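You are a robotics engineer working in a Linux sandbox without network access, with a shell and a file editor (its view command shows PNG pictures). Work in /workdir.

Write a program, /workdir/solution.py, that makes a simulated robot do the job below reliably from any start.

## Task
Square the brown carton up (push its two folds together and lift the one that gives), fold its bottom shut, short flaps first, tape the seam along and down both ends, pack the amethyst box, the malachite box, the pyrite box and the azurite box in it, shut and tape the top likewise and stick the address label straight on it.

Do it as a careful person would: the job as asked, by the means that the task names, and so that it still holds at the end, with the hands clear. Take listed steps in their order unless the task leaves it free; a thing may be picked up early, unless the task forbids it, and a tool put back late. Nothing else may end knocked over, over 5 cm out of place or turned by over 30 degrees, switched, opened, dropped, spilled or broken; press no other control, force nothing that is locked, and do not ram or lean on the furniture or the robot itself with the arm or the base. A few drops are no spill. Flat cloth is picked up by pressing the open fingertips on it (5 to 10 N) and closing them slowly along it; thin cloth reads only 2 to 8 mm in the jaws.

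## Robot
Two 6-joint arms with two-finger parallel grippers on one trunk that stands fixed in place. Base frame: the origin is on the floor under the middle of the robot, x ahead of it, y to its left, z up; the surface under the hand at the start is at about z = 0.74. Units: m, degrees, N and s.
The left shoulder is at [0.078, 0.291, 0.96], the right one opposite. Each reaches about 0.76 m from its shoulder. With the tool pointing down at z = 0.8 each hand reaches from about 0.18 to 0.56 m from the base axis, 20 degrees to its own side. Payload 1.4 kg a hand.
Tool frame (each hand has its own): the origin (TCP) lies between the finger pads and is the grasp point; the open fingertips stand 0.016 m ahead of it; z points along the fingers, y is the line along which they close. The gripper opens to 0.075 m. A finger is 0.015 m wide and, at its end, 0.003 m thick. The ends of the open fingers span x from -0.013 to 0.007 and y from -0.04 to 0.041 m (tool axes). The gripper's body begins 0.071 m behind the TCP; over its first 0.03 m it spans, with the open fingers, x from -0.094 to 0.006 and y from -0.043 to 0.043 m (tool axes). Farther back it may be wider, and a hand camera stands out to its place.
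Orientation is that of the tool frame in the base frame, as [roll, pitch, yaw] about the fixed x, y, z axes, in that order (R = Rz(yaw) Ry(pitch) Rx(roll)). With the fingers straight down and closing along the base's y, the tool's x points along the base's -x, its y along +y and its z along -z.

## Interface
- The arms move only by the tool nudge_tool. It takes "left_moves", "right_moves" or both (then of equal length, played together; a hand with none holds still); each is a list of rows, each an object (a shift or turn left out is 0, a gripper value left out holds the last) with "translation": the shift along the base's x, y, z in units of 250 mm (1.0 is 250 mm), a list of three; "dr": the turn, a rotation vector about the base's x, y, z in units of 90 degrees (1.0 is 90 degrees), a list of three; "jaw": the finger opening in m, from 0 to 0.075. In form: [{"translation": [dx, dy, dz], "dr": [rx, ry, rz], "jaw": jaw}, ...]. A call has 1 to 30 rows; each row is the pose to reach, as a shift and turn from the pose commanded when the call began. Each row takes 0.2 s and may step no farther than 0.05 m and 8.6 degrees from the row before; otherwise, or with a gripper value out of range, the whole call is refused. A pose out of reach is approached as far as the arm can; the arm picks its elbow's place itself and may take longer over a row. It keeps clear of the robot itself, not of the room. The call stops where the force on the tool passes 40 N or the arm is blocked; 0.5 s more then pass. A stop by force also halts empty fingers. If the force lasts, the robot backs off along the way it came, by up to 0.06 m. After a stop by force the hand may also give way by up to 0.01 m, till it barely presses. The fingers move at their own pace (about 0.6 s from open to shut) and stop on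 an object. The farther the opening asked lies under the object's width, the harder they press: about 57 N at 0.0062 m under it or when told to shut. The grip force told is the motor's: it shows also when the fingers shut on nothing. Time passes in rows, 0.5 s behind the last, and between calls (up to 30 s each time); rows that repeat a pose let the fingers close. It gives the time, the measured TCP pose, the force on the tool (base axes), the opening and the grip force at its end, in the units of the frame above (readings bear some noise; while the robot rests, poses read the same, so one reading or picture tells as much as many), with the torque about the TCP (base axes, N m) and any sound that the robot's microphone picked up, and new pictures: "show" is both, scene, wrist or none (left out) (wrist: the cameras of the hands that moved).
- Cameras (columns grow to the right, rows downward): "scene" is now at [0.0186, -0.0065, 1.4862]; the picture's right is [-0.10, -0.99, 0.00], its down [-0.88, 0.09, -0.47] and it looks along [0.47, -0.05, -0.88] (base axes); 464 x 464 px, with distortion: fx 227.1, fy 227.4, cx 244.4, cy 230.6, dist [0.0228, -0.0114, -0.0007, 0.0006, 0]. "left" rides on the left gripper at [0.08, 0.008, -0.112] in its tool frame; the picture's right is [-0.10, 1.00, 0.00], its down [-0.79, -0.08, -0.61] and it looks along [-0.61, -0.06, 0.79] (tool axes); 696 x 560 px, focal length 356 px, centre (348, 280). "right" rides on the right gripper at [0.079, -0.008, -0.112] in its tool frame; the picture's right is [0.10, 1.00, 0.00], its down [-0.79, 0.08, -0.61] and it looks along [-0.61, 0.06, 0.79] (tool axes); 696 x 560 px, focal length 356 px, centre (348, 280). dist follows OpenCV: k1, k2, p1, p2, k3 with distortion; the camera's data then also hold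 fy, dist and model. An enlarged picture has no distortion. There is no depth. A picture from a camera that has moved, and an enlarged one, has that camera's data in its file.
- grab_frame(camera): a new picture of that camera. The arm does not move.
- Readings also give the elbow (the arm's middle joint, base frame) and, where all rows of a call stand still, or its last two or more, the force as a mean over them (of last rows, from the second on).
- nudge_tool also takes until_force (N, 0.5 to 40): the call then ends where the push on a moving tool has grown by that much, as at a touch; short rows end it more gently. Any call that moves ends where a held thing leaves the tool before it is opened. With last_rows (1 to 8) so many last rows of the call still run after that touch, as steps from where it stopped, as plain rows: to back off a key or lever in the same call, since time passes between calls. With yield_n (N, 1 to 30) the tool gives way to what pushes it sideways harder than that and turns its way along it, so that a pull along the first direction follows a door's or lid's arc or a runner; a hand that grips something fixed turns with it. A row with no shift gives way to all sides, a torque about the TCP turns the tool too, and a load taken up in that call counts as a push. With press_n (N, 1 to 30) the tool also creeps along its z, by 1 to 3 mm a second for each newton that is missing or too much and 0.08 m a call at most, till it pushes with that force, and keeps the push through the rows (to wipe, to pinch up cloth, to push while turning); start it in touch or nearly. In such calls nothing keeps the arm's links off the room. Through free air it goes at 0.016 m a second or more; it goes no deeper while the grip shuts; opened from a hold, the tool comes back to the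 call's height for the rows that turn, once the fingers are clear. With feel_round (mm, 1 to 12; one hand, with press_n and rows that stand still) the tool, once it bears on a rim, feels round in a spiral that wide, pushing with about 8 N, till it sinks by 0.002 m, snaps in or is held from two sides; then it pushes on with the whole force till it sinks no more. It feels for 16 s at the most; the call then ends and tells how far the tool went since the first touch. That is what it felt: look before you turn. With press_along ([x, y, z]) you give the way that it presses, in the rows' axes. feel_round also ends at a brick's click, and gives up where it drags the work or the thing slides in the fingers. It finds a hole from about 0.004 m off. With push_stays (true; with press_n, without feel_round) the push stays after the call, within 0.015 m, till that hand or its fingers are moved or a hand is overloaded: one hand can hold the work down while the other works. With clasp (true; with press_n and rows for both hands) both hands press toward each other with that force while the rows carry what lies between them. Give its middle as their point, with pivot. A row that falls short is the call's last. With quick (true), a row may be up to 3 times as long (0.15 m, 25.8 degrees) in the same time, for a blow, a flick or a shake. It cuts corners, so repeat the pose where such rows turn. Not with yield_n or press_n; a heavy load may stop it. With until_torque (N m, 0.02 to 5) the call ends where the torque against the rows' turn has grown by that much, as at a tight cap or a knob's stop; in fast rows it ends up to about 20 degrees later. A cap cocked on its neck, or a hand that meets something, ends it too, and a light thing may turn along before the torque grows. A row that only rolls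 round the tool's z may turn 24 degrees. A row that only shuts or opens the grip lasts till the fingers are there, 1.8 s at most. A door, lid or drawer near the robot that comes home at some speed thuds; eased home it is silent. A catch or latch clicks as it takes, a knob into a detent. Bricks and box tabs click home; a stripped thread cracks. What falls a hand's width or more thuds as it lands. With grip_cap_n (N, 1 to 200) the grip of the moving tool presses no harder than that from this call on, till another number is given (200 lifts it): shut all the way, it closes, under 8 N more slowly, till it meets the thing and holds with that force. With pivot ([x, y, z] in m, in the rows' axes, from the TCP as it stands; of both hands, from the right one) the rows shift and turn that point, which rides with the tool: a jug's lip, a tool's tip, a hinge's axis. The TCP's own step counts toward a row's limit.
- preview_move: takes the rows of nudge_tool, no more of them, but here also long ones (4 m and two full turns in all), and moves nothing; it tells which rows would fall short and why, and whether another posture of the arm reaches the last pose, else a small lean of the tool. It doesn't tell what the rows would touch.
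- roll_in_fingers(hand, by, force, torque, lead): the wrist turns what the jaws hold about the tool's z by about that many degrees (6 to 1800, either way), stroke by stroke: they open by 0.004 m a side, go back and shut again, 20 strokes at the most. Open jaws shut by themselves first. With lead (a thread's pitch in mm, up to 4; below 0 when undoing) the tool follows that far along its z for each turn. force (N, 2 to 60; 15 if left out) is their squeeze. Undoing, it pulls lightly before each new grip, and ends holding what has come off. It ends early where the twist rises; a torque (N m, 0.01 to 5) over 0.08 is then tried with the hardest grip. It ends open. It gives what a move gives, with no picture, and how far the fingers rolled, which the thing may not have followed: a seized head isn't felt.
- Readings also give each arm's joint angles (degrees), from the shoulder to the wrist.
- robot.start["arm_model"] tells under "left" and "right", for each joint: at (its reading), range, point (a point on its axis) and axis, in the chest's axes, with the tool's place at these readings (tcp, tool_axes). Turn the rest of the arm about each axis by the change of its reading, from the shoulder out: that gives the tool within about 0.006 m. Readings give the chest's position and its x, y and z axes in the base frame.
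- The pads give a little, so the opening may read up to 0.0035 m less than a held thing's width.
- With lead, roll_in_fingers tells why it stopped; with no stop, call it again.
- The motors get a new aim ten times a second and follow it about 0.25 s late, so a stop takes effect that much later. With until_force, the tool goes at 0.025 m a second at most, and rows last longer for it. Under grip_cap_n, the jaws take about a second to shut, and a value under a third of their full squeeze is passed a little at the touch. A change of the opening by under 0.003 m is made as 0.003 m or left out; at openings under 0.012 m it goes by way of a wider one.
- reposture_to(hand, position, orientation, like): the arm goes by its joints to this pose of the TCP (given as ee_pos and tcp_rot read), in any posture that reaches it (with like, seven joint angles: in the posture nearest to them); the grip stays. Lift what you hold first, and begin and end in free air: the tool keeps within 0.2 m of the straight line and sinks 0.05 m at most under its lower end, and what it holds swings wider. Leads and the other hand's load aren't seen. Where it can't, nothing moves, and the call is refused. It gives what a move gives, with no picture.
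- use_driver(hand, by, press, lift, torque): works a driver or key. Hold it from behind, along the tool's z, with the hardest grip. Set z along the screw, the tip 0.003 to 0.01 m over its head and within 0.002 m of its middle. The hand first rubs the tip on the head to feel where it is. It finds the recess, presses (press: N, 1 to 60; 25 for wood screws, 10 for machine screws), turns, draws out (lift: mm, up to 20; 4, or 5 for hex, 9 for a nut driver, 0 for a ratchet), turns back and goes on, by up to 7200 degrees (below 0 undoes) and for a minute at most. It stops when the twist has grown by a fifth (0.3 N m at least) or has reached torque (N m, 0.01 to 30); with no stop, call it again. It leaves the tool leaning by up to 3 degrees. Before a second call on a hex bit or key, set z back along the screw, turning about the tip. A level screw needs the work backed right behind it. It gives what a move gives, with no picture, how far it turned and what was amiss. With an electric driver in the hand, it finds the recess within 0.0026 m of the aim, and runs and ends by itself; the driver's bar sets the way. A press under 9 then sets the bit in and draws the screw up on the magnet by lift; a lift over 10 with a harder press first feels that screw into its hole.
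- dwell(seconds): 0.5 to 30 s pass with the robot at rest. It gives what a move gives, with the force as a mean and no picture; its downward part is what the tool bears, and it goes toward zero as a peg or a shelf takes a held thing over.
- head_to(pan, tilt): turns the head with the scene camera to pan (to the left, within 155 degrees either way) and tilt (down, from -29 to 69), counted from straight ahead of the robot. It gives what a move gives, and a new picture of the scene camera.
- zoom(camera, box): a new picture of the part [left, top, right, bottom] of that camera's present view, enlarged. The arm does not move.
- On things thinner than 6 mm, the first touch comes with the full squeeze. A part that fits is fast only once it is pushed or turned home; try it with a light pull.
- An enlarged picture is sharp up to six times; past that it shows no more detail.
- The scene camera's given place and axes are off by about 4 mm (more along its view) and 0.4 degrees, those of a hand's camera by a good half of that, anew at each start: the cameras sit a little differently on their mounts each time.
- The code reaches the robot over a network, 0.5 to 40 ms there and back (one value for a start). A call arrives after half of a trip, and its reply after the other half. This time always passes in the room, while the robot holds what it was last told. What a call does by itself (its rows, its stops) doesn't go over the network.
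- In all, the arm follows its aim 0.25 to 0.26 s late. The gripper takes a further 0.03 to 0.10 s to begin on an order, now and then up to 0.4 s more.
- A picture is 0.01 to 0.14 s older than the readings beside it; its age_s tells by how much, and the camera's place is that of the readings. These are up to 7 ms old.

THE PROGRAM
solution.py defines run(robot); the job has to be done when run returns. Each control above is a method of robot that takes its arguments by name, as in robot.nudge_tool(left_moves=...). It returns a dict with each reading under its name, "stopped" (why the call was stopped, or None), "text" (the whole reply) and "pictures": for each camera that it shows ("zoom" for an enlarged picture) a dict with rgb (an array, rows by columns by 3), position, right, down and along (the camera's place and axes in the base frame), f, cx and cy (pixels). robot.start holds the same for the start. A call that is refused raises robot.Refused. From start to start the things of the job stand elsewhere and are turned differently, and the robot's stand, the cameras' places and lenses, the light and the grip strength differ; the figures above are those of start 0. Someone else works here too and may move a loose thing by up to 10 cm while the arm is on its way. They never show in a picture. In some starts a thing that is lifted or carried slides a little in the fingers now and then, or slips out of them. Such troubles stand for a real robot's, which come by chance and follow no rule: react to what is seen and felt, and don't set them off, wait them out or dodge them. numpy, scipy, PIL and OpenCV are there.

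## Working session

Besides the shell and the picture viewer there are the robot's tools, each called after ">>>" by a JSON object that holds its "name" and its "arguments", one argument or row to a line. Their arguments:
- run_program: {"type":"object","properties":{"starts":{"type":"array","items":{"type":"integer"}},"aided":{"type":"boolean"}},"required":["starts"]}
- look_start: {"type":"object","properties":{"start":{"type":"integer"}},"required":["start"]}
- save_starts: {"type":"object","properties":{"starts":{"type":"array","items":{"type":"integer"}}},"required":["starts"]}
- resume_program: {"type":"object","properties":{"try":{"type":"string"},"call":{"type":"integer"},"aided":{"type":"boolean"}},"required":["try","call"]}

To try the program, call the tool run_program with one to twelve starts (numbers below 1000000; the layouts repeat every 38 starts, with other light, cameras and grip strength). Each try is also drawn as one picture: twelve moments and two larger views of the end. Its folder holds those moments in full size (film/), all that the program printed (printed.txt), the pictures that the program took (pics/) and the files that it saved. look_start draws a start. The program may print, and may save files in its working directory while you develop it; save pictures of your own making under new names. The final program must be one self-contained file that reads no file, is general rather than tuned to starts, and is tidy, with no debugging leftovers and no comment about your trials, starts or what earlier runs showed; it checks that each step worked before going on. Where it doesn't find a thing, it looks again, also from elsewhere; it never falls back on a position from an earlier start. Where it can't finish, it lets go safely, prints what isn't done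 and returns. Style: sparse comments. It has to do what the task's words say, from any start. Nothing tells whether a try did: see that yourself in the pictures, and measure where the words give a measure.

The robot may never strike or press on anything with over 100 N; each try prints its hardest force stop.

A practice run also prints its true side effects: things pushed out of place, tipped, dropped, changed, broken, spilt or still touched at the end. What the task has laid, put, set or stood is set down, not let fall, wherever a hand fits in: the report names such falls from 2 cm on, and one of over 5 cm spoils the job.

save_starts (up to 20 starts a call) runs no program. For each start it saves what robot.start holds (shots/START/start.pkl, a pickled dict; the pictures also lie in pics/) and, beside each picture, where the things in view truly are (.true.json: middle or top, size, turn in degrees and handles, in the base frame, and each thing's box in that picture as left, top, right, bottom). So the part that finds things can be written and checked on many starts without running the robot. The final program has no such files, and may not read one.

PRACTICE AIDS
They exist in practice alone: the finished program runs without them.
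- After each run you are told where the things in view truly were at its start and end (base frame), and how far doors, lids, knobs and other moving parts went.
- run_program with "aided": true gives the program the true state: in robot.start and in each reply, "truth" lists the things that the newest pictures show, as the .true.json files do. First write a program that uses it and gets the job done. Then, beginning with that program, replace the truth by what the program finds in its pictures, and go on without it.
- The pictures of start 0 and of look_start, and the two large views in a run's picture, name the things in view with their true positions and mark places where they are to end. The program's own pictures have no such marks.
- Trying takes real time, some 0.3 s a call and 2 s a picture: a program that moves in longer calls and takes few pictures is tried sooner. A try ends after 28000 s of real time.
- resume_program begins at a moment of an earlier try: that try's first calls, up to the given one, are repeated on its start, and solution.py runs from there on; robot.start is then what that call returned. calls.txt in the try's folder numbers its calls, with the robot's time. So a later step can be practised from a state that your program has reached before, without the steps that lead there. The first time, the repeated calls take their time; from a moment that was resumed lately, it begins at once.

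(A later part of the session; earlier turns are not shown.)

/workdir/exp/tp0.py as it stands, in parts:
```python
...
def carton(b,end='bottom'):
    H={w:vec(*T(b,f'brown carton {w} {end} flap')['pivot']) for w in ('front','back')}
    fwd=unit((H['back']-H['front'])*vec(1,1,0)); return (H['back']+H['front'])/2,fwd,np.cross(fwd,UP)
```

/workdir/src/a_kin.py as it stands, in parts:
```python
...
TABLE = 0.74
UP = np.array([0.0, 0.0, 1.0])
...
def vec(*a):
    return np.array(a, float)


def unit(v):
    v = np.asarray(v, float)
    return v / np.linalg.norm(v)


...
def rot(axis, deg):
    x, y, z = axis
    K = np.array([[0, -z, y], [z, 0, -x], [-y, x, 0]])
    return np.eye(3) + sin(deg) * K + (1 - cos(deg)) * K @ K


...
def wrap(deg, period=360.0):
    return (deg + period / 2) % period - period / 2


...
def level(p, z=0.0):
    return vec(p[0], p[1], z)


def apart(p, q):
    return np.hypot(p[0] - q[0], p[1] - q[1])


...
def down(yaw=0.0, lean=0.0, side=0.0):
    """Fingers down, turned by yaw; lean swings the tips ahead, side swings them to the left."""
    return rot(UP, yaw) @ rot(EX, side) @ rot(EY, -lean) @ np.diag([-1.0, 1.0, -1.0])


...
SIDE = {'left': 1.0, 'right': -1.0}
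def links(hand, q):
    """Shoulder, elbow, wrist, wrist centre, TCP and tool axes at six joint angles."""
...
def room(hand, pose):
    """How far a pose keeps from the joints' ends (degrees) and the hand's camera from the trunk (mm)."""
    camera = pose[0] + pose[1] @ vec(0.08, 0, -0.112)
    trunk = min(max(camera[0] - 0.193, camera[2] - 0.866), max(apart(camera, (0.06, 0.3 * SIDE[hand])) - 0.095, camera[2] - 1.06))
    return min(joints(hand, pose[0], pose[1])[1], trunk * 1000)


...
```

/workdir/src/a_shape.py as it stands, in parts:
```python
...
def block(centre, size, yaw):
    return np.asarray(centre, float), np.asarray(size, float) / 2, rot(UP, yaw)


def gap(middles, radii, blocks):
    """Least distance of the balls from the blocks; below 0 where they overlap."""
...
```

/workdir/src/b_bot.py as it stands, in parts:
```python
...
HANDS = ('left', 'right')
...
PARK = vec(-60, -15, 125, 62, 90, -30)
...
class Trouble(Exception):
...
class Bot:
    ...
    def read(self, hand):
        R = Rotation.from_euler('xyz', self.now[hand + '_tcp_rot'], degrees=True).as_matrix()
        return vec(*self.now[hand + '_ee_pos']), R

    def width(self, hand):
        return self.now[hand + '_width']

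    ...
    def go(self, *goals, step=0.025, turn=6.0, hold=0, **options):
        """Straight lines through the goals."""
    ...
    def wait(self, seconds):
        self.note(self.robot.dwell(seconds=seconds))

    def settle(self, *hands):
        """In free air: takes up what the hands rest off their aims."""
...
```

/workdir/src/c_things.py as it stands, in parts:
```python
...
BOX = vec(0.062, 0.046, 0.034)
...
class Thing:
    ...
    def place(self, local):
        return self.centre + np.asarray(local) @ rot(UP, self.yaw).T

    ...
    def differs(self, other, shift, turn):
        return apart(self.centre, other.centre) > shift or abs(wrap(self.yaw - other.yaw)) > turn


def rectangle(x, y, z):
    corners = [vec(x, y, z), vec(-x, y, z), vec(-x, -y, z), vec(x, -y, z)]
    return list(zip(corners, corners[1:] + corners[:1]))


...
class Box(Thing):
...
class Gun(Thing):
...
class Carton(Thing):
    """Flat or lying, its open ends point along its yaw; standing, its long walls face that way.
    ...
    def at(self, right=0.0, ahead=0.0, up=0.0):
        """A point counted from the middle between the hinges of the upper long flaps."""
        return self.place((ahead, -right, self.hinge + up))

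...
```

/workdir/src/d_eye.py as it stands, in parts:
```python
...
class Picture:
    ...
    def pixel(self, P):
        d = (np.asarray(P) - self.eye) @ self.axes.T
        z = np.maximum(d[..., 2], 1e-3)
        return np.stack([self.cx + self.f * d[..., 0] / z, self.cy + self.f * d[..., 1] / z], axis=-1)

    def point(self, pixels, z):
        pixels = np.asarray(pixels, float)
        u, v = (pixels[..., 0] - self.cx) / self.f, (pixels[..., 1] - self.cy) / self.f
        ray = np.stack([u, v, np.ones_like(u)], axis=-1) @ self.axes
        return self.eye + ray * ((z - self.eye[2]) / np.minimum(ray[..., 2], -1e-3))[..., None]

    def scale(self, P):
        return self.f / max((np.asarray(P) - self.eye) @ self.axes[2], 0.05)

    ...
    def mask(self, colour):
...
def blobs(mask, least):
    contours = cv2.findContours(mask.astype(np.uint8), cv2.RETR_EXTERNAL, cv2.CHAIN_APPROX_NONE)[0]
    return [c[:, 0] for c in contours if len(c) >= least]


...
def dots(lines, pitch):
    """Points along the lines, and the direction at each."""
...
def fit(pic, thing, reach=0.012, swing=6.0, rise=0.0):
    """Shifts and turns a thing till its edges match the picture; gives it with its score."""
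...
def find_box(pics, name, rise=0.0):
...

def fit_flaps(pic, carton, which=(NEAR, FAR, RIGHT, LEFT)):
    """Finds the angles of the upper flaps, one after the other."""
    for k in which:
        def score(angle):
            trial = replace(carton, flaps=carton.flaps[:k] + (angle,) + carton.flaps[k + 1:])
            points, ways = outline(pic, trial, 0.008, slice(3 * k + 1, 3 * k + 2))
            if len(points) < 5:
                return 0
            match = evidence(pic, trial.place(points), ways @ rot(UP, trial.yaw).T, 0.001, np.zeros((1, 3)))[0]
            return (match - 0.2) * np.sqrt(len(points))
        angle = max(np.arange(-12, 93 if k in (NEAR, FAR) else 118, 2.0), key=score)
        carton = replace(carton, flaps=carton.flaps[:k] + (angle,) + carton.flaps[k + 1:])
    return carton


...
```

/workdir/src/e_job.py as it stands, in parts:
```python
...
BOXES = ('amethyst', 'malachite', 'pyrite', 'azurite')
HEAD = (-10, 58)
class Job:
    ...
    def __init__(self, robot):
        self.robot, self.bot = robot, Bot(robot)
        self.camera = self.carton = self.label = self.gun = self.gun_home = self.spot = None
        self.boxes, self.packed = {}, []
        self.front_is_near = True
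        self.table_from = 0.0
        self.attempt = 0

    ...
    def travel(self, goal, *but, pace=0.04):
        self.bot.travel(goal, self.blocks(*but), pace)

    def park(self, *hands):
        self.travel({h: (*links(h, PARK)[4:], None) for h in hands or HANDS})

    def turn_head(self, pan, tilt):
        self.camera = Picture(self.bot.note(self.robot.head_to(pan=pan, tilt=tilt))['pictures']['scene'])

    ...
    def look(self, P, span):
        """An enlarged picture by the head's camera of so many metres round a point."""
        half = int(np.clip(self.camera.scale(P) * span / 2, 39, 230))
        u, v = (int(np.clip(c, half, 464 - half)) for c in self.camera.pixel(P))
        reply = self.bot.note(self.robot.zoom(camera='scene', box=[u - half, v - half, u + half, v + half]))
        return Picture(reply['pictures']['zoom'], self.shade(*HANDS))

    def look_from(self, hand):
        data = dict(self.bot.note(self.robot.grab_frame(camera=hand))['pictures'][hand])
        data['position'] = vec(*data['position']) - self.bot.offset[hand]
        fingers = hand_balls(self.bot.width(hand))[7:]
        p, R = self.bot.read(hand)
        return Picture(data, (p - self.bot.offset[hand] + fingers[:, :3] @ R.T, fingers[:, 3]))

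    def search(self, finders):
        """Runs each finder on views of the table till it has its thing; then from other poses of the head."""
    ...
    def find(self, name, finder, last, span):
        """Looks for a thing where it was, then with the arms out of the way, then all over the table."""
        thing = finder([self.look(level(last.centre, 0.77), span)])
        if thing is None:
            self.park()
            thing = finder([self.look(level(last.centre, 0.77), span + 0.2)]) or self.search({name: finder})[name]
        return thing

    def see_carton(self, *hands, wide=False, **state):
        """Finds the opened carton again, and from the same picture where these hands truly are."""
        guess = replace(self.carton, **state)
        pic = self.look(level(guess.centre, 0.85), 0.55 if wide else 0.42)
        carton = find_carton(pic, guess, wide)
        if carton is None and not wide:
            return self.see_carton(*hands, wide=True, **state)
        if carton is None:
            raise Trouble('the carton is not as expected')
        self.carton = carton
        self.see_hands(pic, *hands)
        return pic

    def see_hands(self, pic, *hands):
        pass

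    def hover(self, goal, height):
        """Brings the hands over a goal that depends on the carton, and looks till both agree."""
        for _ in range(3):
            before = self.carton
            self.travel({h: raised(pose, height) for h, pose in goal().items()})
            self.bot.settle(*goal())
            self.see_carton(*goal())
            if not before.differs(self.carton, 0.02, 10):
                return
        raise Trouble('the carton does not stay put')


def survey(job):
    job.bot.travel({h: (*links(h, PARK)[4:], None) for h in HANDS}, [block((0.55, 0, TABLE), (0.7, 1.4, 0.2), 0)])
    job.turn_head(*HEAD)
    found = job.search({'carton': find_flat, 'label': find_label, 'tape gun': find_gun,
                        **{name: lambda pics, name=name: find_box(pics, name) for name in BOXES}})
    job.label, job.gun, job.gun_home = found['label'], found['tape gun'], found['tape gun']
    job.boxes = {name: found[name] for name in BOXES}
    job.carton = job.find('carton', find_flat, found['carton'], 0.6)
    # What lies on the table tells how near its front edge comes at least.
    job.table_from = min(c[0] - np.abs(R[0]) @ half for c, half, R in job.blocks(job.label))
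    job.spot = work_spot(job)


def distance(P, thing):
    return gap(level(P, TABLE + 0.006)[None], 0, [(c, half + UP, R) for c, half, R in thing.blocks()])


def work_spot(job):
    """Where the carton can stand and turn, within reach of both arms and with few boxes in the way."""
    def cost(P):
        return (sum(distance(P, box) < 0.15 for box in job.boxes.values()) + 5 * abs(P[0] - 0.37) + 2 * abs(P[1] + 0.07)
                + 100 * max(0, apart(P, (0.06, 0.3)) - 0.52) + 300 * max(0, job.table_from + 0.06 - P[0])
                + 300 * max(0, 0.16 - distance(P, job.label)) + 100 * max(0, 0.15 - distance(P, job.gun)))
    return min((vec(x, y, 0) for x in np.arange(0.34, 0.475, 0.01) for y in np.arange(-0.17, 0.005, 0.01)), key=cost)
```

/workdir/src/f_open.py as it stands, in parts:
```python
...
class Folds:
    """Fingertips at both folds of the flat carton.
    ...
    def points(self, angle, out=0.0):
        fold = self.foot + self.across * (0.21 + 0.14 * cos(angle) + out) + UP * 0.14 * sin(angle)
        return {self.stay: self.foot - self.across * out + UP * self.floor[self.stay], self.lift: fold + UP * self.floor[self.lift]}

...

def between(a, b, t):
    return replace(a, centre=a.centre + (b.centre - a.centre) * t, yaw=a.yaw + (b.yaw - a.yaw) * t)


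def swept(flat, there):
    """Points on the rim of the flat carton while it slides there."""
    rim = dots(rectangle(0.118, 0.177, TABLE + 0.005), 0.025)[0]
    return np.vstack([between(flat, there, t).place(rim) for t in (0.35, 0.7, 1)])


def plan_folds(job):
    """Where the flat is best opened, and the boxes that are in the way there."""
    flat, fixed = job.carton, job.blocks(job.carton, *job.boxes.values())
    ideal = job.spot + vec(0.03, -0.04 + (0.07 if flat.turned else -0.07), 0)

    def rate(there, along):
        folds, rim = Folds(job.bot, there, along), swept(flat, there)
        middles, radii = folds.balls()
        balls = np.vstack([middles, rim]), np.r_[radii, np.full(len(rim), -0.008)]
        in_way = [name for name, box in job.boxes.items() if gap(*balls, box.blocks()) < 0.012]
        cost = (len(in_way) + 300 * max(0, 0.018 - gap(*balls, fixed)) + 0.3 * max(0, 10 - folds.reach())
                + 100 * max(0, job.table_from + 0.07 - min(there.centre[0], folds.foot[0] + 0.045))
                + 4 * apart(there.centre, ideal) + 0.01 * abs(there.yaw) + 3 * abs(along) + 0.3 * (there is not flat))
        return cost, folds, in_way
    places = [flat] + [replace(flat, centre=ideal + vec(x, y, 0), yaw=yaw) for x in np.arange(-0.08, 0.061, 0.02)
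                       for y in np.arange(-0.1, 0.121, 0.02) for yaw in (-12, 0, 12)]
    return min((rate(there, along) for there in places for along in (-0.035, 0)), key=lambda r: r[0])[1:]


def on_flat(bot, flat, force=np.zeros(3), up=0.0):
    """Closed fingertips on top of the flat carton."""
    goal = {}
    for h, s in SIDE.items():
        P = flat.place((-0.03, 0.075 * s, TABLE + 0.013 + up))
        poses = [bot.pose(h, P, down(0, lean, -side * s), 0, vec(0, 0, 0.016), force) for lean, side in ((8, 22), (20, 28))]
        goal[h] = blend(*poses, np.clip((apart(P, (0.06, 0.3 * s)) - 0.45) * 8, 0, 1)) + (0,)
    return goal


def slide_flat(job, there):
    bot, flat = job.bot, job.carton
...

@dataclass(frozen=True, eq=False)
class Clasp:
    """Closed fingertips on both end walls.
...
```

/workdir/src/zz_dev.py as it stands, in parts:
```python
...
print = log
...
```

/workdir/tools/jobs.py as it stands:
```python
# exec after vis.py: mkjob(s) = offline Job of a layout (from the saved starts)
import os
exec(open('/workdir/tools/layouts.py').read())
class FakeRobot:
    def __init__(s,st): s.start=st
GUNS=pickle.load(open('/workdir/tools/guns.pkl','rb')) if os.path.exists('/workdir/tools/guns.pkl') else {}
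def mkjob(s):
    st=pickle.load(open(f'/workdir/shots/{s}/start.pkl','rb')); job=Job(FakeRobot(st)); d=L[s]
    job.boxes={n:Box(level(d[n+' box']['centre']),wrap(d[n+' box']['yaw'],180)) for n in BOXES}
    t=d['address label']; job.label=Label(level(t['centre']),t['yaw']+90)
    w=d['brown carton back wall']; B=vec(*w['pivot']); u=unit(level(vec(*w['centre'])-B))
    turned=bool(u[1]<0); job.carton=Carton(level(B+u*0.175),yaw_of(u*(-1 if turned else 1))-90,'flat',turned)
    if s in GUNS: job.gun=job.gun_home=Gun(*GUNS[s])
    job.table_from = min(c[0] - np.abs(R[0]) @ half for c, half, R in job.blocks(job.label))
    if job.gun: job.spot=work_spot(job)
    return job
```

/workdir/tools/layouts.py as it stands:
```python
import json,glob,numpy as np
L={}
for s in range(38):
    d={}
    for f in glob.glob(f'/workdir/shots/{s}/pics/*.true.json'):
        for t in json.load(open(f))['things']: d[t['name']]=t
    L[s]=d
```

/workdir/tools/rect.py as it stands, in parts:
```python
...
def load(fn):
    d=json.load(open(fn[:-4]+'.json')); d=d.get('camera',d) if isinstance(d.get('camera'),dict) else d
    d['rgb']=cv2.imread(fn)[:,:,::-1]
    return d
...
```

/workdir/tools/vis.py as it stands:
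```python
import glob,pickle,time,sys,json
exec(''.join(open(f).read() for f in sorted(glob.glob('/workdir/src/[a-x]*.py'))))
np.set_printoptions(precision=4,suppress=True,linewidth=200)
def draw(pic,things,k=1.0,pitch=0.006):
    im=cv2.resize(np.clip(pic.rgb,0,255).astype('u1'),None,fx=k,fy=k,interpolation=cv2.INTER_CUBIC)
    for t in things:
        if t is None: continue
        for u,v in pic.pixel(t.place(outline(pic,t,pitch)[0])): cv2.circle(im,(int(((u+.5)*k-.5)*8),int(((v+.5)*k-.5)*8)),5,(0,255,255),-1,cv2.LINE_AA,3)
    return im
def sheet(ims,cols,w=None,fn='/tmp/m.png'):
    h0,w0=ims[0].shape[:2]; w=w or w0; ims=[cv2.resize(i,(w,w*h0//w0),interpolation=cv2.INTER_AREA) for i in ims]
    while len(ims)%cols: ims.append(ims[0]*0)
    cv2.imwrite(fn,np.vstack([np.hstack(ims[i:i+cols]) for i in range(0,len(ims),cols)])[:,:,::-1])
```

```bash
cd /workdir && python3 - <<'E'
s=open('src/f_open.py').read()
a=s.index('def between('); b=s.index('@dataclass(frozen=True, eq=False)\nclass Clasp')
new='''def between(a, b, t):
    return replace(a, centre=a.centre + (b.centre - a.centre) * t, yaw=a.yaw + (b.yaw - a.yaw) * t)


def opened(flat):
    return replace(flat, centre=flat.centre + flat.right * (0.07 if flat.turned else -0.07), stance='lying')


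def plan_folds(job):
    """Where the flat is best opened, and the balls that fill the room which this takes."""
    bot, flat, fixed = job.bot, job.carton, job.blocks(job.carton, *job.boxes.values())
    side = -1 if flat.turned else 1
    ideal = job.spot + vec(0.02, -0.03 - 0.07 * side, 0)
    rim = dots(rectangle(0.118, 0.177, TABLE + 0.005), 0.025)[0]
    leaning = np.array([(x, (0.18 + d) * side, TABLE + d) for x in np.linspace(-0.118, 0.118, 9) for d in (0.015, 0.033, 0.055, 0.075)])

    def rate(there, along):
        folds = Folds(bot, there, along)
        clasp = Clasp(opened(there).middle + there.ahead * -0.026 * side, there.yaw, -22 if side > 0 else 6).goal(bot, out=0.025, up=0.03)
        card = np.vstack([between(flat, there, t).place(rim) for t in (0.35, 0.7, 1)] + [there.place(leaning)])
        middles, radii = folds.balls()
        balls = np.vstack([middles, card]), np.r_[radii, np.full(len(card), -0.006)]
        reach = min(folds.reach(), *(room(h, pose) + 4 for h, pose in clasp.items()))
        cost = (sum(gap(*balls, box.blocks()) < 0.012 for box in job.boxes.values())
                + 300 * max(0, 0.016 - gap(*balls, fixed)) + 0.3 * max(0, 10 - reach)
                + 100 * max(0, job.table_from + 0.07 - min(there.centre[0], folds.foot[0] + 0.045))
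                + 4 * apart(there.centre, ideal) + 0.01 * abs(there.yaw) + 3 * abs(along) + 0.4 * (there is not flat))
        return cost, folds, balls
    places = [flat] + [replace(flat, centre=ideal + vec(x, y, 0), yaw=yaw) for x in np.arange(-0.08, 0.061, 0.02)
                       for y in np.arange(-0.1, 0.101, 0.02) for yaw in (-12, 0, 12)]
    return min((rate(there, along) for there in places for along in (-0.035, 0)), key=lambda r: r[0])[1:]


def on_flat(bot, flat, force=np.zeros(3), up=0.0):
    """Closed fingertips on top of the flat carton."""
    goal = {}
    for h, s in SIDE.items():
        P = flat.place((-0.03, 0.075 * s, TABLE + 0.013 + up))
        more = np.clip((apart(P, (0.06, 0.3 * s)) - 0.45) * 8, 0, 1)
        goal[h] = bot.pose(h, P, down(0, 8 + 12 * more, -(22 + 6 * more) * s), 0, vec(0, 0, 0.016), force)
    return goal


def slide_flat(job, there):
    bot, flat = job.bot, job.carton
    job.travel(on_flat(bot, flat, up=0.03))
    bot.settle(*HANDS)
    press = -UP * 4
    drag = press + (there.centre - flat.centre) / max(apart(there.centre, flat.centre), 0.02) * 3.5
    bot.go(on_flat(bot, flat), on_flat(bot, flat, press), step=0.008)
    bot.go(*[on_flat(bot, between(flat, there, t), drag) for t in np.linspace(0, 1, 5)], step=0.01)
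    bot.go(on_flat(bot, there, press / 2), on_flat(bot, there), on_flat(bot, there, up=0.04), step=0.01)
    job.carton = there


def come_to_folds(job):
    """Makes room, slides the flat to its place and brings the hands over its folds."""
    for _ in range(4):
        folds, balls = plan_folds(job)
        if clear_boxes(job, balls):
            continue
        for _ in range(3):
            if job.carton.differs(folds.carton, 0.009, 4):
                slide_flat(job, folds.carton)
            job.travel(folds.goal(0, out=0.02, up=0.06))
            job.bot.settle(*HANDS)
            job.carton, score = fit(job.look(level(job.carton.centre, 0.76), 0.55), job.carton, 0.04, 10)
            if score < 0.42 or not job.carton.differs(folds.carton, 0.011, 5):
                break
        if score >= 0.42 and job.boxes_stay():
            return Folds(job.bot, job.carton, folds.along, (26, 24, 28, 22, 27)[job.attempt % 5])
        job.look_round()
    raise Trouble('there is no room to open the carton')


def push_open(job):
    bot, folds = job.bot, come_to_folds(job)
    stay, lift = folds.stay, folds.lift

    def give_up(why, *angles):
        bot.go(*[folds.goal(a, 6, bear=2) for a in angles], folds.goal(0), folds.goal(0, out=0.015), step=0.012)
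        raise Trouble(why)
    bot.go(folds.goal(0, out=0.02, up=0.012), hold=1)
    bot.go(folds.goal(0, out=0.02, up=-0.008), step=0.007)
    felt = {h: bot.point(h, folds.at[h])[2] - TABLE for h in HANDS}
    if any(felt[h] > folds.floor[h] + 0.007 + 0.002 * job.attempt for h in HANDS):
        raise Trouble('something lies under the fingers')
    folds.floor = felt
    bot.go(folds.goal(0, 2, bear=2.5), folds.goal(0, 5, bear=3), folds.goal(0, 8, bear=5), step=0.008)
    flat = folds.span()
    for angle, force, bear in ((5, 14, 5), (6, 20 + min(job.attempt, 3), 5), (16, 17, 4), (30, 12, 3), (45, 8, 2)):
        if folds.span() < 0.312 - 0.0005 * angle:
            give_up('a finger slipped off its fold')
        bot.go(folds.goal(angle, force, bear=bear), step=0.012, turn=4)
    if flat - folds.span() < 0.012:
        give_up('the carton did not open', 30, 15, 0)
    bot.go(*[folds.goal(angle, force, bear=2) for angle, force in ((60, 6), (75, 5), (92, 4))], step=0.012, turn=4)
    job.carton = opened(job.carton)

    # Leaned well past square for a while, the creases spring back to square.
    def corner(angle, force, up=0.0):
        return {lift: folds.pose(lift, folds.points(angle)[lift] + UP * up, np.interp(angle, (92, 125), (folds.lean, 12)),
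                                 -(UP + folds.across * 0.35 * (angle < 125)) * force)}
    bot.go(corner(94, 5), step=0.01)
    bot.go({stay: folds.goal(92, out=0.012)[stay]}, {stay: folds.goal(92, out=0.025, up=0.05)[stay]})
    job.park(stay)
    bot.go(*[corner(angle, 6) for angle in (105, 120, 132, 140)], step=0.012)
    bot.wait(10)
    bot.go(corner(125, 3), corner(110, 0, 0.002), corner(95, 0, 0.004), corner(85, 0, 0.008), corner(80, 0, 0.05), step=0.012)


def square_up(job):
    if job.carton.stance == 'flat':
        push_open(job)
    job.park()
    job.see_carton()


'''
open('src/f_open.py','w').write(s[:a]+new+s[b:])

s=open('src/e_job.py').read()
s=s.replace("def see_carton(self, *hands, wide=False, **state):\n        \"\"\"Finds the opened carton again, and from the same picture where these hands truly are.\"\"\"","def see_carton(self, wide=False, **state):")
s=s.replace("return self.see_carton(*hands, wide=True, **state)","return self.see_carton(wide=True, **state)")
s=s.replace("        self.see_hands(pic, *hands)\n        return pic\n\n    def see_hands(self, pic, *hands):\n        pass\n","""        return pic

    def boxes_stay(self):
        \"\"\"Whether the boxes on the table still lie where they did, as far as they can be seen.\"\"\"
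        if not self.boxes:
            return True
        pic = self.look(level(np.mean([box.centre for box in self.boxes.values()], axis=0), 0.77), 0.6)
        for name, box in self.boxes.items():
            lid = box.place(dots(rectangle(0.028, 0.019, TABLE + BOX[2]), 0.008)[0])
            seen = lid[pic.shows(lid, self.carton.blocks() + self.label.blocks())]
            if len(seen) > 8 and pic.sample(cv2.dilate(pic.mask(name).astype(np.float32), np.ones((7, 7))), seen).mean() < 0.6:
                return False
        return True

    def look_round(self):
        \"\"\"With the arms out of the way, finds all that lies on the table.\"\"\"
        self.park()
        finders = {name: lambda pics, name=name: find_box(pics, name) for name in BOXES if name not in self.packed}
        found = self.search({**finders, 'tape gun': find_gun, **({} if self.labelled else {'label': find_label})})
        self.boxes = {name: found[name] for name in finders}
        self.gun, self.label = found['tape gun'], found.get('label', self.label)
        if self.carton is None:
            self.carton = self.search({'carton': find_flat})['carton']
        if self.carton.stance == 'flat':
            self.carton = self.find('carton', find_flat, self.carton, 0.6)
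""")
s=s.replace("            self.see_carton(*goal())\n","            self.see_carton()\n")
s=s.replace("        self.front_is_near = True\n","        self.front_is_near, self.labelled = True, False\n")
a=s.index('def survey(job)'); b=s.index('def distance(')
s=s[:a]+'''def survey(job):
    job.bot.travel({h: (*links(h, PARK)[4:], None) for h in HANDS}, [block((0.55, 0, TABLE), (0.7, 1.4, 0.2), 0)])
    job.turn_head(*HEAD)
    job.look_round()
    job.gun_home = job.gun
    # What lies on the table tells how near its front edge comes at least.
    job.table_from = min(c[0] - np.abs(R[0]) @ half for c, half, R in job.blocks(job.label))
    job.spot = work_spot(job)


def calibrate(job):
    """Shows the fingertips to the head's camera, which tells how its view lies to each arm's readings."""
    bot, offsets = job.bot, {h: [] for h in HANDS}
    for x, y in ((0.0, 0.05), (0.03, 0.09), (-0.02, 0.07), (0.04, 0.04)):
        job.travel({h: bot.pose(h, job.spot + vec(x, y * s - 0.03, 0.815), down(0, 0, -35 * s), 0) for h, s in SIDE.items()})
        bot.settle(*HANDS)
        pic = job.look((bot.point('left') + bot.point('right')) / 2, 0.3)
        for h in HANDS:
            seen = find_tip(pic, bot.point(h), bot.read(h)[1])
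            if seen is not None:
                offsets[h].append(bot.point(h) - seen)
        if all(len(found) >= 2 for found in offsets.values()):
            break
    if not all(offsets.values()):
        raise Trouble('the fingertips are not to be seen')
    bot.offset = {h: bot.offset[h] + np.median(found, axis=0) for h, found in offsets.items()}


'''+s[b:]
open('src/e_job.py','w').write(s)

s=open('src/d_eye.py').read()
s=s.replace('''def fit_flaps(''','''def find_tip(pic, P, R):
    """The tip of the dark, closed fingers that are thought to end at P."""
    size = int(0.003 * pic.scale(P)) | 1
    dark = cv2.morphologyEx(((pic.light < -0.6) & (pic.yellow < 0.2)).astype(np.uint8), cv2.MORPH_OPEN, np.ones((size, size), np.uint8))
    way = unit(pic.pixel(P + R[:, 2] * 0.01) - pic.pixel(P))
    fingers = max(blobs(dark, 60), default=None,
                  key=lambda blob: cv2.pointPolygonTest(blob, tuple(pic.pixel(P - R[:, 2] * 0.06).astype(np.float32)), True))
    if fingers is None:
        return None
    fingers = fingers[np.linalg.norm(fingers - pic.pixel(P), axis=1) < 0.04 * pic.scale(P)]
    end = fingers[fingers @ way > np.max(fingers @ way, initial=-1e9) - 0.003 * pic.scale(P)]
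    seen = pic.point(end.mean(axis=0), P[2]) if len(end) else None
    return seen if seen is not None and apart(seen, P) < 0.03 else None


def fit_flaps(''')
open('src/d_eye.py','w').write(s)
E
cat > src/h_boxes.py <<'E'


# ------------------------------------------------------------------- boxes

GRIP_AT = vec(0, 0, 0.008)
GRIP_Z = TABLE + BOX[2] - 0.009


@dataclass(frozen=True)
class Grip:
    """A way to take a box; turn is counted from fingers that close across its width."""
    hand: str
    turn: float
    lean: float = 0.0
    side: float = 0.0

    @property
    def span(self):
        return BOX[1] if self.turn % 180 == 0 else BOX[0]

    def pose(self, bot, box, back=0.0, jaw=None, force=None):
        R = down(box.yaw + self.turn, self.lean, self.side)
        return bot.pose(self.hand, box.place(UP * GRIP_Z) - unit(R[:, 2] - UP) * back, R, jaw, GRIP_AT, force)

    def margin(self, bot, box, blocks):
        """Above 0 where the hand can reach the box so and keeps clear of the blocks."""
        poses = [self.pose(bot, box, back, min(self.span + 0.022, 0.075)) for back in (0, 0.055)]
        reach = min(room(self.hand, pose) for pose in poses)
        if reach < 0:
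            return reach - 100
        return min(reach - 5, 1000 * min(gap(*bot.balls(self.hand, pose), blocks) for pose in poses) - 6)


PACKING_GRIPS = [Grip('left', turn, lean) for turn in (0, 180) for lean in (0, 8, -8)]
OTHER_GRIPS = [Grip(hand, turn, lean, side) for hand in HANDS for turn in (0, 180, 90, -90)
               for lean in (0, 15, -15, 30, -30, 42) for side in (0, 12, -12, 22, -22)]


def best_grip(bot, box, blocks, grips):
    def merit(grip):
        return min(grip.margin(bot, box, blocks), 4) - abs(grip.lean) / 15 - abs(grip.side) / 8 - (grip.hand == 'right') - (grip.span > 0.05)
    return max(grips, key=merit)


def take_box(job, name, grips):
    """Lifts a box, with the hand's own camera for the last of the way; gives the grip."""
    bot = job.bot
    for _ in range(3):
        box = job.boxes[name]
        grip = best_grip(bot, box, job.blocks(box), grips)
        hand, jaw = grip.hand, min(grip.span + 0.022, 0.075)
        if grip.margin(bot, box, job.blocks(box)) < -6:
            raise Trouble(f'the {name} box cannot be reached')
        job.park(*(h for h in HANDS if h != hand))
        job.travel({hand: grip.pose(bot, box, 0.055, jaw)})
        bot.settle(hand)
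        seen = find_box([job.look_from(hand)], name, rise=0.012)
        if seen is not None:
            seen = replace(seen, yaw=box.yaw + wrap(seen.yaw - box.yaw, 180))
            if not seen.differs(box, 0.025, 15):
                break
        job.look_round()
    else:
        raise Trouble(f'the {name} box does not stay put')
    bot.go({hand: grip.pose(bot, seen, 0.028, jaw)})
    bot.settle(hand)
    bot.go({hand: grip.pose(bot, seen, 0, jaw)}, step=0.01)
    bot.settle(hand)
    bot.grip(hand, 0, rows=7, grip_cap_n=12)
    if abs(bot.width(hand) - grip.span) > 0.007:
        bot.grip(hand, jaw)
        raise Trouble(f'the {name} box is not in the fingers')
    R = grip.pose(bot, seen)[1]
    corners = np.array([(x, y, z) for x in (-0.02, 0.02) for y in (-0.011, 0.011) for z in (-0.013, -0.003)])
    bot.load[hand] = (np.column_stack([corners @ rot(UP, seen.yaw).T @ R + GRIP_AT, np.full(8, 0.014)]),)
    del job.boxes[name]
    bot.go({hand: grip.pose(bot, seen, 0.055)}, step=0.012)
    return grip


def check_held(job, grip):
    if abs(job.bot.width(grip.hand) - grip.span) > 0.007:
        raise Trouble('a box slipped from the fingers')


def free_place(job, name, balls):
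    """A place for a box where it is out of the way and easy to take."""
    bot, box = job.bot, job.boxes[name]
    blocks = job.blocks(box) + room_for_work(job)
    pic = job.look((0.4, 0.22, TABLE), 0.62)
    plain = cv2.blur(((np.abs(pic.light) < 0.55) & (np.abs(pic.yellow - 0.35) < 0.2)).astype(np.float32), (3, 3))
    patch = np.array([(x, y, TABLE) for x in np.linspace(-0.04, 0.04, 7) for y in np.linspace(-0.04, 0.04, 7)])
    grip = best_grip(bot, box, job.blocks(box), OTHER_GRIPS)

    def cost(trial):
        ground = trial.place(patch)
        nearest = min(distance(trial.centre, other) for other in (job.label, job.gun, *job.boxes.values()) if other is not box)
        if trial.centre[0] < job.table_from + 0.03 or nearest < 0.06 or in_the_way(job, trial, balls, blocks, 0.008):
            return np.inf
        seen = ground[pic.shows(ground, job.blocks())]
        return (apart(trial.centre, (0.36, 0.2)) + 2 * max(0, 0.08 - nearest) + 0.02 * max(0, 3 - grip.margin(bot, trial, job.blocks(box)))
                + (1 - pic.sample(plain, seen).mean() if len(seen) > 20 else 0.2))
    return min((Box(vec(x, y, 0), yaw) for x in np.arange(0.22, 0.55, 0.025) for y in np.arange(0.05, 0.43, 0.025)
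                for yaw in (-grip.turn + a for a in (0, -45))), key=cost)


def room_for_work(job):
    return Carton(job.spot, 0, 'upright').blocks()


def in_the_way(job, box, balls, blocks, spare=0.0):
    return (gap(*balls, box.blocks()) < 0.012 + spare or distance(job.spot, box) < 0.145 + spare
            or max(grip.margin(job.bot, box, blocks) for grip in PACKING_GRIPS) < spare * 400)


def move_box(job, name, there):
    bot = job.bot
    grip = take_box(job, name, [g for g in OTHER_GRIPS if g.margin(bot, there, job.blocks(job.boxes[name])) > -3] or OTHER_GRIPS)
    hand = grip.hand
    job.travel({hand: grip.pose(bot, there, 0.055)}, pace=0.025)
    check_held(job, grip)
    bot.go({hand: grip.pose(bot, there, 0.012)}, {hand: grip.pose(bot, there, 0, force=-UP * 3)}, step=0.008)
    bot.load[hand] = ()
    bot.grip(hand, min(grip.span + 0.02, 0.075))
    bot.go({hand: grip.pose(bot, there, 0.06)}, step=0.015)
    job.boxes[name] = there


def clear_boxes(job, balls=(np.zeros((1, 3)), 0.0)):
    """Moves the boxes that lie in the way, or where they could not be taken for packing; tells whether there were any."""
    moved = False
    for name in sorted(job.boxes, key=lambda n: apart(job.boxes[n].centre, (0.06, 0.3))):
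        if in_the_way(job, job.boxes[name], balls, job.label.blocks() + room_for_work(job)):
            job.park()
            move_box(job, name, free_place(job, name, balls))
            moved = True
    if moved:
        job.look_round()
    return moved
E
cat > /tmp/a.py <<'E'
exec(open('/workdir/tools/vis.py').read()); exec(open('/workdir/tools/jobs.py').read())
class P:
    light=np.zeros((9,9),'f4'); yellow=light+0.35
    def shows(s,g,b): return np.ones(len(g),bool)
    def sample(s,a,b): return np.ones(len(b))
for s in range(38):
    job=mkjob(s); c=job.carton; job.look=lambda *a:P()
    job.gun=Gun(c.centre+rot(UP,c.yaw)@vec(0.034,-0.301,0),c.yaw+10); job.spot=work_spot(job)
    t=time.time(); f,balls=plan_folds(job); n=f.carton; row=''
    for name in sorted(job.boxes, key=lambda n: apart(job.boxes[n].centre, (0.06, 0.3))):
        b=job.boxes[name]
        if in_the_way(job,b,balls,job.label.blocks()+room_for_work(job)):
            th=free_place(job,name,balls); gs=[g for g in OTHER_GRIPS if g.margin(job.bot, th, job.blocks(b)) > -3] or OTHER_GRIPS
            g=best_grip(job.bot,b,job.blocks(b),gs); row+=f' {name[:2]}{np.round(b.centre[:2]*100).astype(int)}>{np.round(th.centre[:2]*100).astype(int)}{g.hand[0]},{g.turn},{g.lean},{g.side} m{g.margin(job.bot,b,job.blocks(b)):.0f}/{g.margin(job.bot,th,job.blocks(b)):.0f}'; job.boxes[name]=th
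    print(s,np.round(job.spot[:2]*100).astype(int),np.round(n.centre[:2]*100).astype(int),round(n.yaw),f'c{gap(*balls,job.blocks(c,*job.boxes.values()))*1000:.0f}',row,f'{time.time()-t:.0f}s',flush=True)
E
time python3 /tmp/a.py
```

```text
0 [ 34 -14] [ 34 -22] 0 c24  am[26  4]>[37 23]l,180,0,0 m37/37 7s
1 [37 -8] [ 39 -18] 0 c20  am[30  8]>[30 28]l,0,0,0 m20/17 ma[47 16]>[32 38]l,-90,-15,0 m5/16 7s
2 [42 -7] [ 44 -11] 0 c16  ma[57 22]>[49 35]l,180,-15,12 m10/15 6s
3 [ 37 -11] [ 37 -19] -12 c18  py[43  8]>[32 20]l,0,0,0 m7/40 6s
4 [37 -7] [ 39 -13] -12 c21  py[58 11]>[42 23]l,-90,15,12 m14/25 6s
5 [ 37 -11] [ 37 -21] 12 c31  am[35  4]>[32 28]l,0,0,0 m22/27 py[47  5]>[44 30]l,0,15,0 m6/37 9s
6 [ 37 -11] [ 33 -11] 12 c15  am[19  5]>[39 20]l,0,0,0 m14/7 py[31  9]>[44 30]l,0,0,0 m12/28 9s
7 [ 35 -13] [ 37 -19] 0 c21  am[32  6]>[34 18]l,180,0,0 m12/29 py[62 -3]>[49 20]l,0,42,22 m-4/-3 8s
8 [37 -7] [ 39 -17] 12 c39  ma[36 13]>[37 20]l,0,0,0 m34/36 am[34  1]>[37 30]l,0,0,0 m28/24 9s
9 [ 34 -13] [ 32 -23] 0 c31  6s
10 [37 -7] [ 39 -19] 0 c16  6s
11 [ 35 -13] [ 35 -27] -12 c17  am[25  3]>[37 23]l,180,0,0 m37/27 py[38  2]>[27 25]l,180,0,0 m11/14 9s
12 [ 37 -11] [ 37 -19] 0 c21  am[29  6]>[39 25]l,0,0,0 m14/26 ma[59 25]>[30 28]l,0,15,0 m7/20 9s
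13 [ 37 -10] [ 33 -24] 12 c27  am[26  8]>[37 28]l,180,0,0 m14/24 az[35  3]>[34 10]l,0,0,0 m29/28 9s
14 [37 -7] [ 39 -19] 0 c31  am[37 11]>[34 20]l,0,0,0 m32/38 py[34 -7]>[37 30]l,0,0,0 m16/24 8s
15 [ 35 -12] [ 35 -24] -12 c14  am[34  2]>[32 28]l,0,0,0 m28/26 py[48  2]>[47 18]l,90,30,0 m13/20 8s
16 [37 -9] [ 37 -19] 0 c17  am[23  8]>[42 25]l,180,0,0 m19/19 ma[32  9]>[30 13]l,0,0,0 m21/17 py[42 14]>[39 15]l,0,30,0 m11/25 10s
17 [37 -7] [ 31 -13] -12 c19  ma[35 21]>[52 38]l,0,30,12 m6/7 py[40 34]>[30 15]l,90,0,0 m14/0 8s
18 [37 -7] [ 39 -23] -12 c21  py[60 -4]>[34 35]l,90,30,-22 m-4/5 7s
19 [ 37 -11] [ 37 -23] -12 c31  am[28  5]>[37 28]l,0,0,0 m3/31 py[36  3]>[27 25]l,0,0,0 m27/14 9s
20 [ 37 -10] [ 33 -24] -12 c22  az[34 13]>[47 33]l,-90,-15,0 m11/6 py[58  9]>[30 15]l,-90,15,-22 m10/2 8s
21 [ 38 -11] [ 38 -23] -12 c18  am[34  7]>[34 18]l,0,0,0 m32/30 py[45  6]>[47  8]l,0,0,0 m23/9 8s
22 [ 37 -11] [ 39 -23] 0 c20  am[44  7]>[34 25]l,0,0,0 m19/30 py[67 -6]>[47 10]r,-90,42,12 m5/22 9s
23 [37 -7] [ 33 -19] 0 c21  6s
24 [ 37 -11] [ 33 -21] 0 c22  6s
25 [37 -7] [ 35 -17] -12 c19  ma[48 28]>[30 13]l,90,0,0 m9/11 7s
26 [37 -7] [ 39 -13] 12 c22  py[44 12]>[39 18]l,0,0,0 m10/22 7s
27 [37 -7] [ 39 -17] -12 c19  ma[62  5]>[37 20]l,180,15,22 m10/27 7s
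28 [37 -7] [ 39 -17] 0 c17  6s
29 [ 35 -13] [ 37 -21] 12 c16  am[33  2]>[37 20]l,0,0,0 m28/35 py[ 52 -13]>[39 10]r,0,15,0 m15/11 10s
30 [ 35 -11] [ 29 -23] 0 c14  py[53 -5]>[37 25]l,-90,-15,22 m24/2 8s
31 [37 -7] [ 39 -17] 0 c27  py[46 22]>[42 20]l,0,15,0 m5/28 az[61 33]>[34 13]l,0,0,-12 m10/10 8s
32 [39 -7] [ 41 -19] 0 c29  py[42 11]>[37 33]l,0,0,0 m13/30 az[61 22]>[37 43]l,90,-30,0 m10/3 8s
33 [42 -7] [ 44 -17] -12 c19  am[66  6]>[39 20]l,-90,-30,22 m-1/-2 7s
34 [38 -7] [ 40 -25] 0 c69  am[48  2]>[37 25]l,0,15,0 m18/24 7s
35 [37 -7] [ 37 -15] 0 c16  6s
36 [37 -7] [ 37 -17] 0 c18  6s
37 [37 -7] [ 39 -17] 0 c68  py[60  4]>[42 33]l,0,0,-22 m15/26 7s
real	4m59.395s
user	4m58.671s
sys	0m0.099s
```

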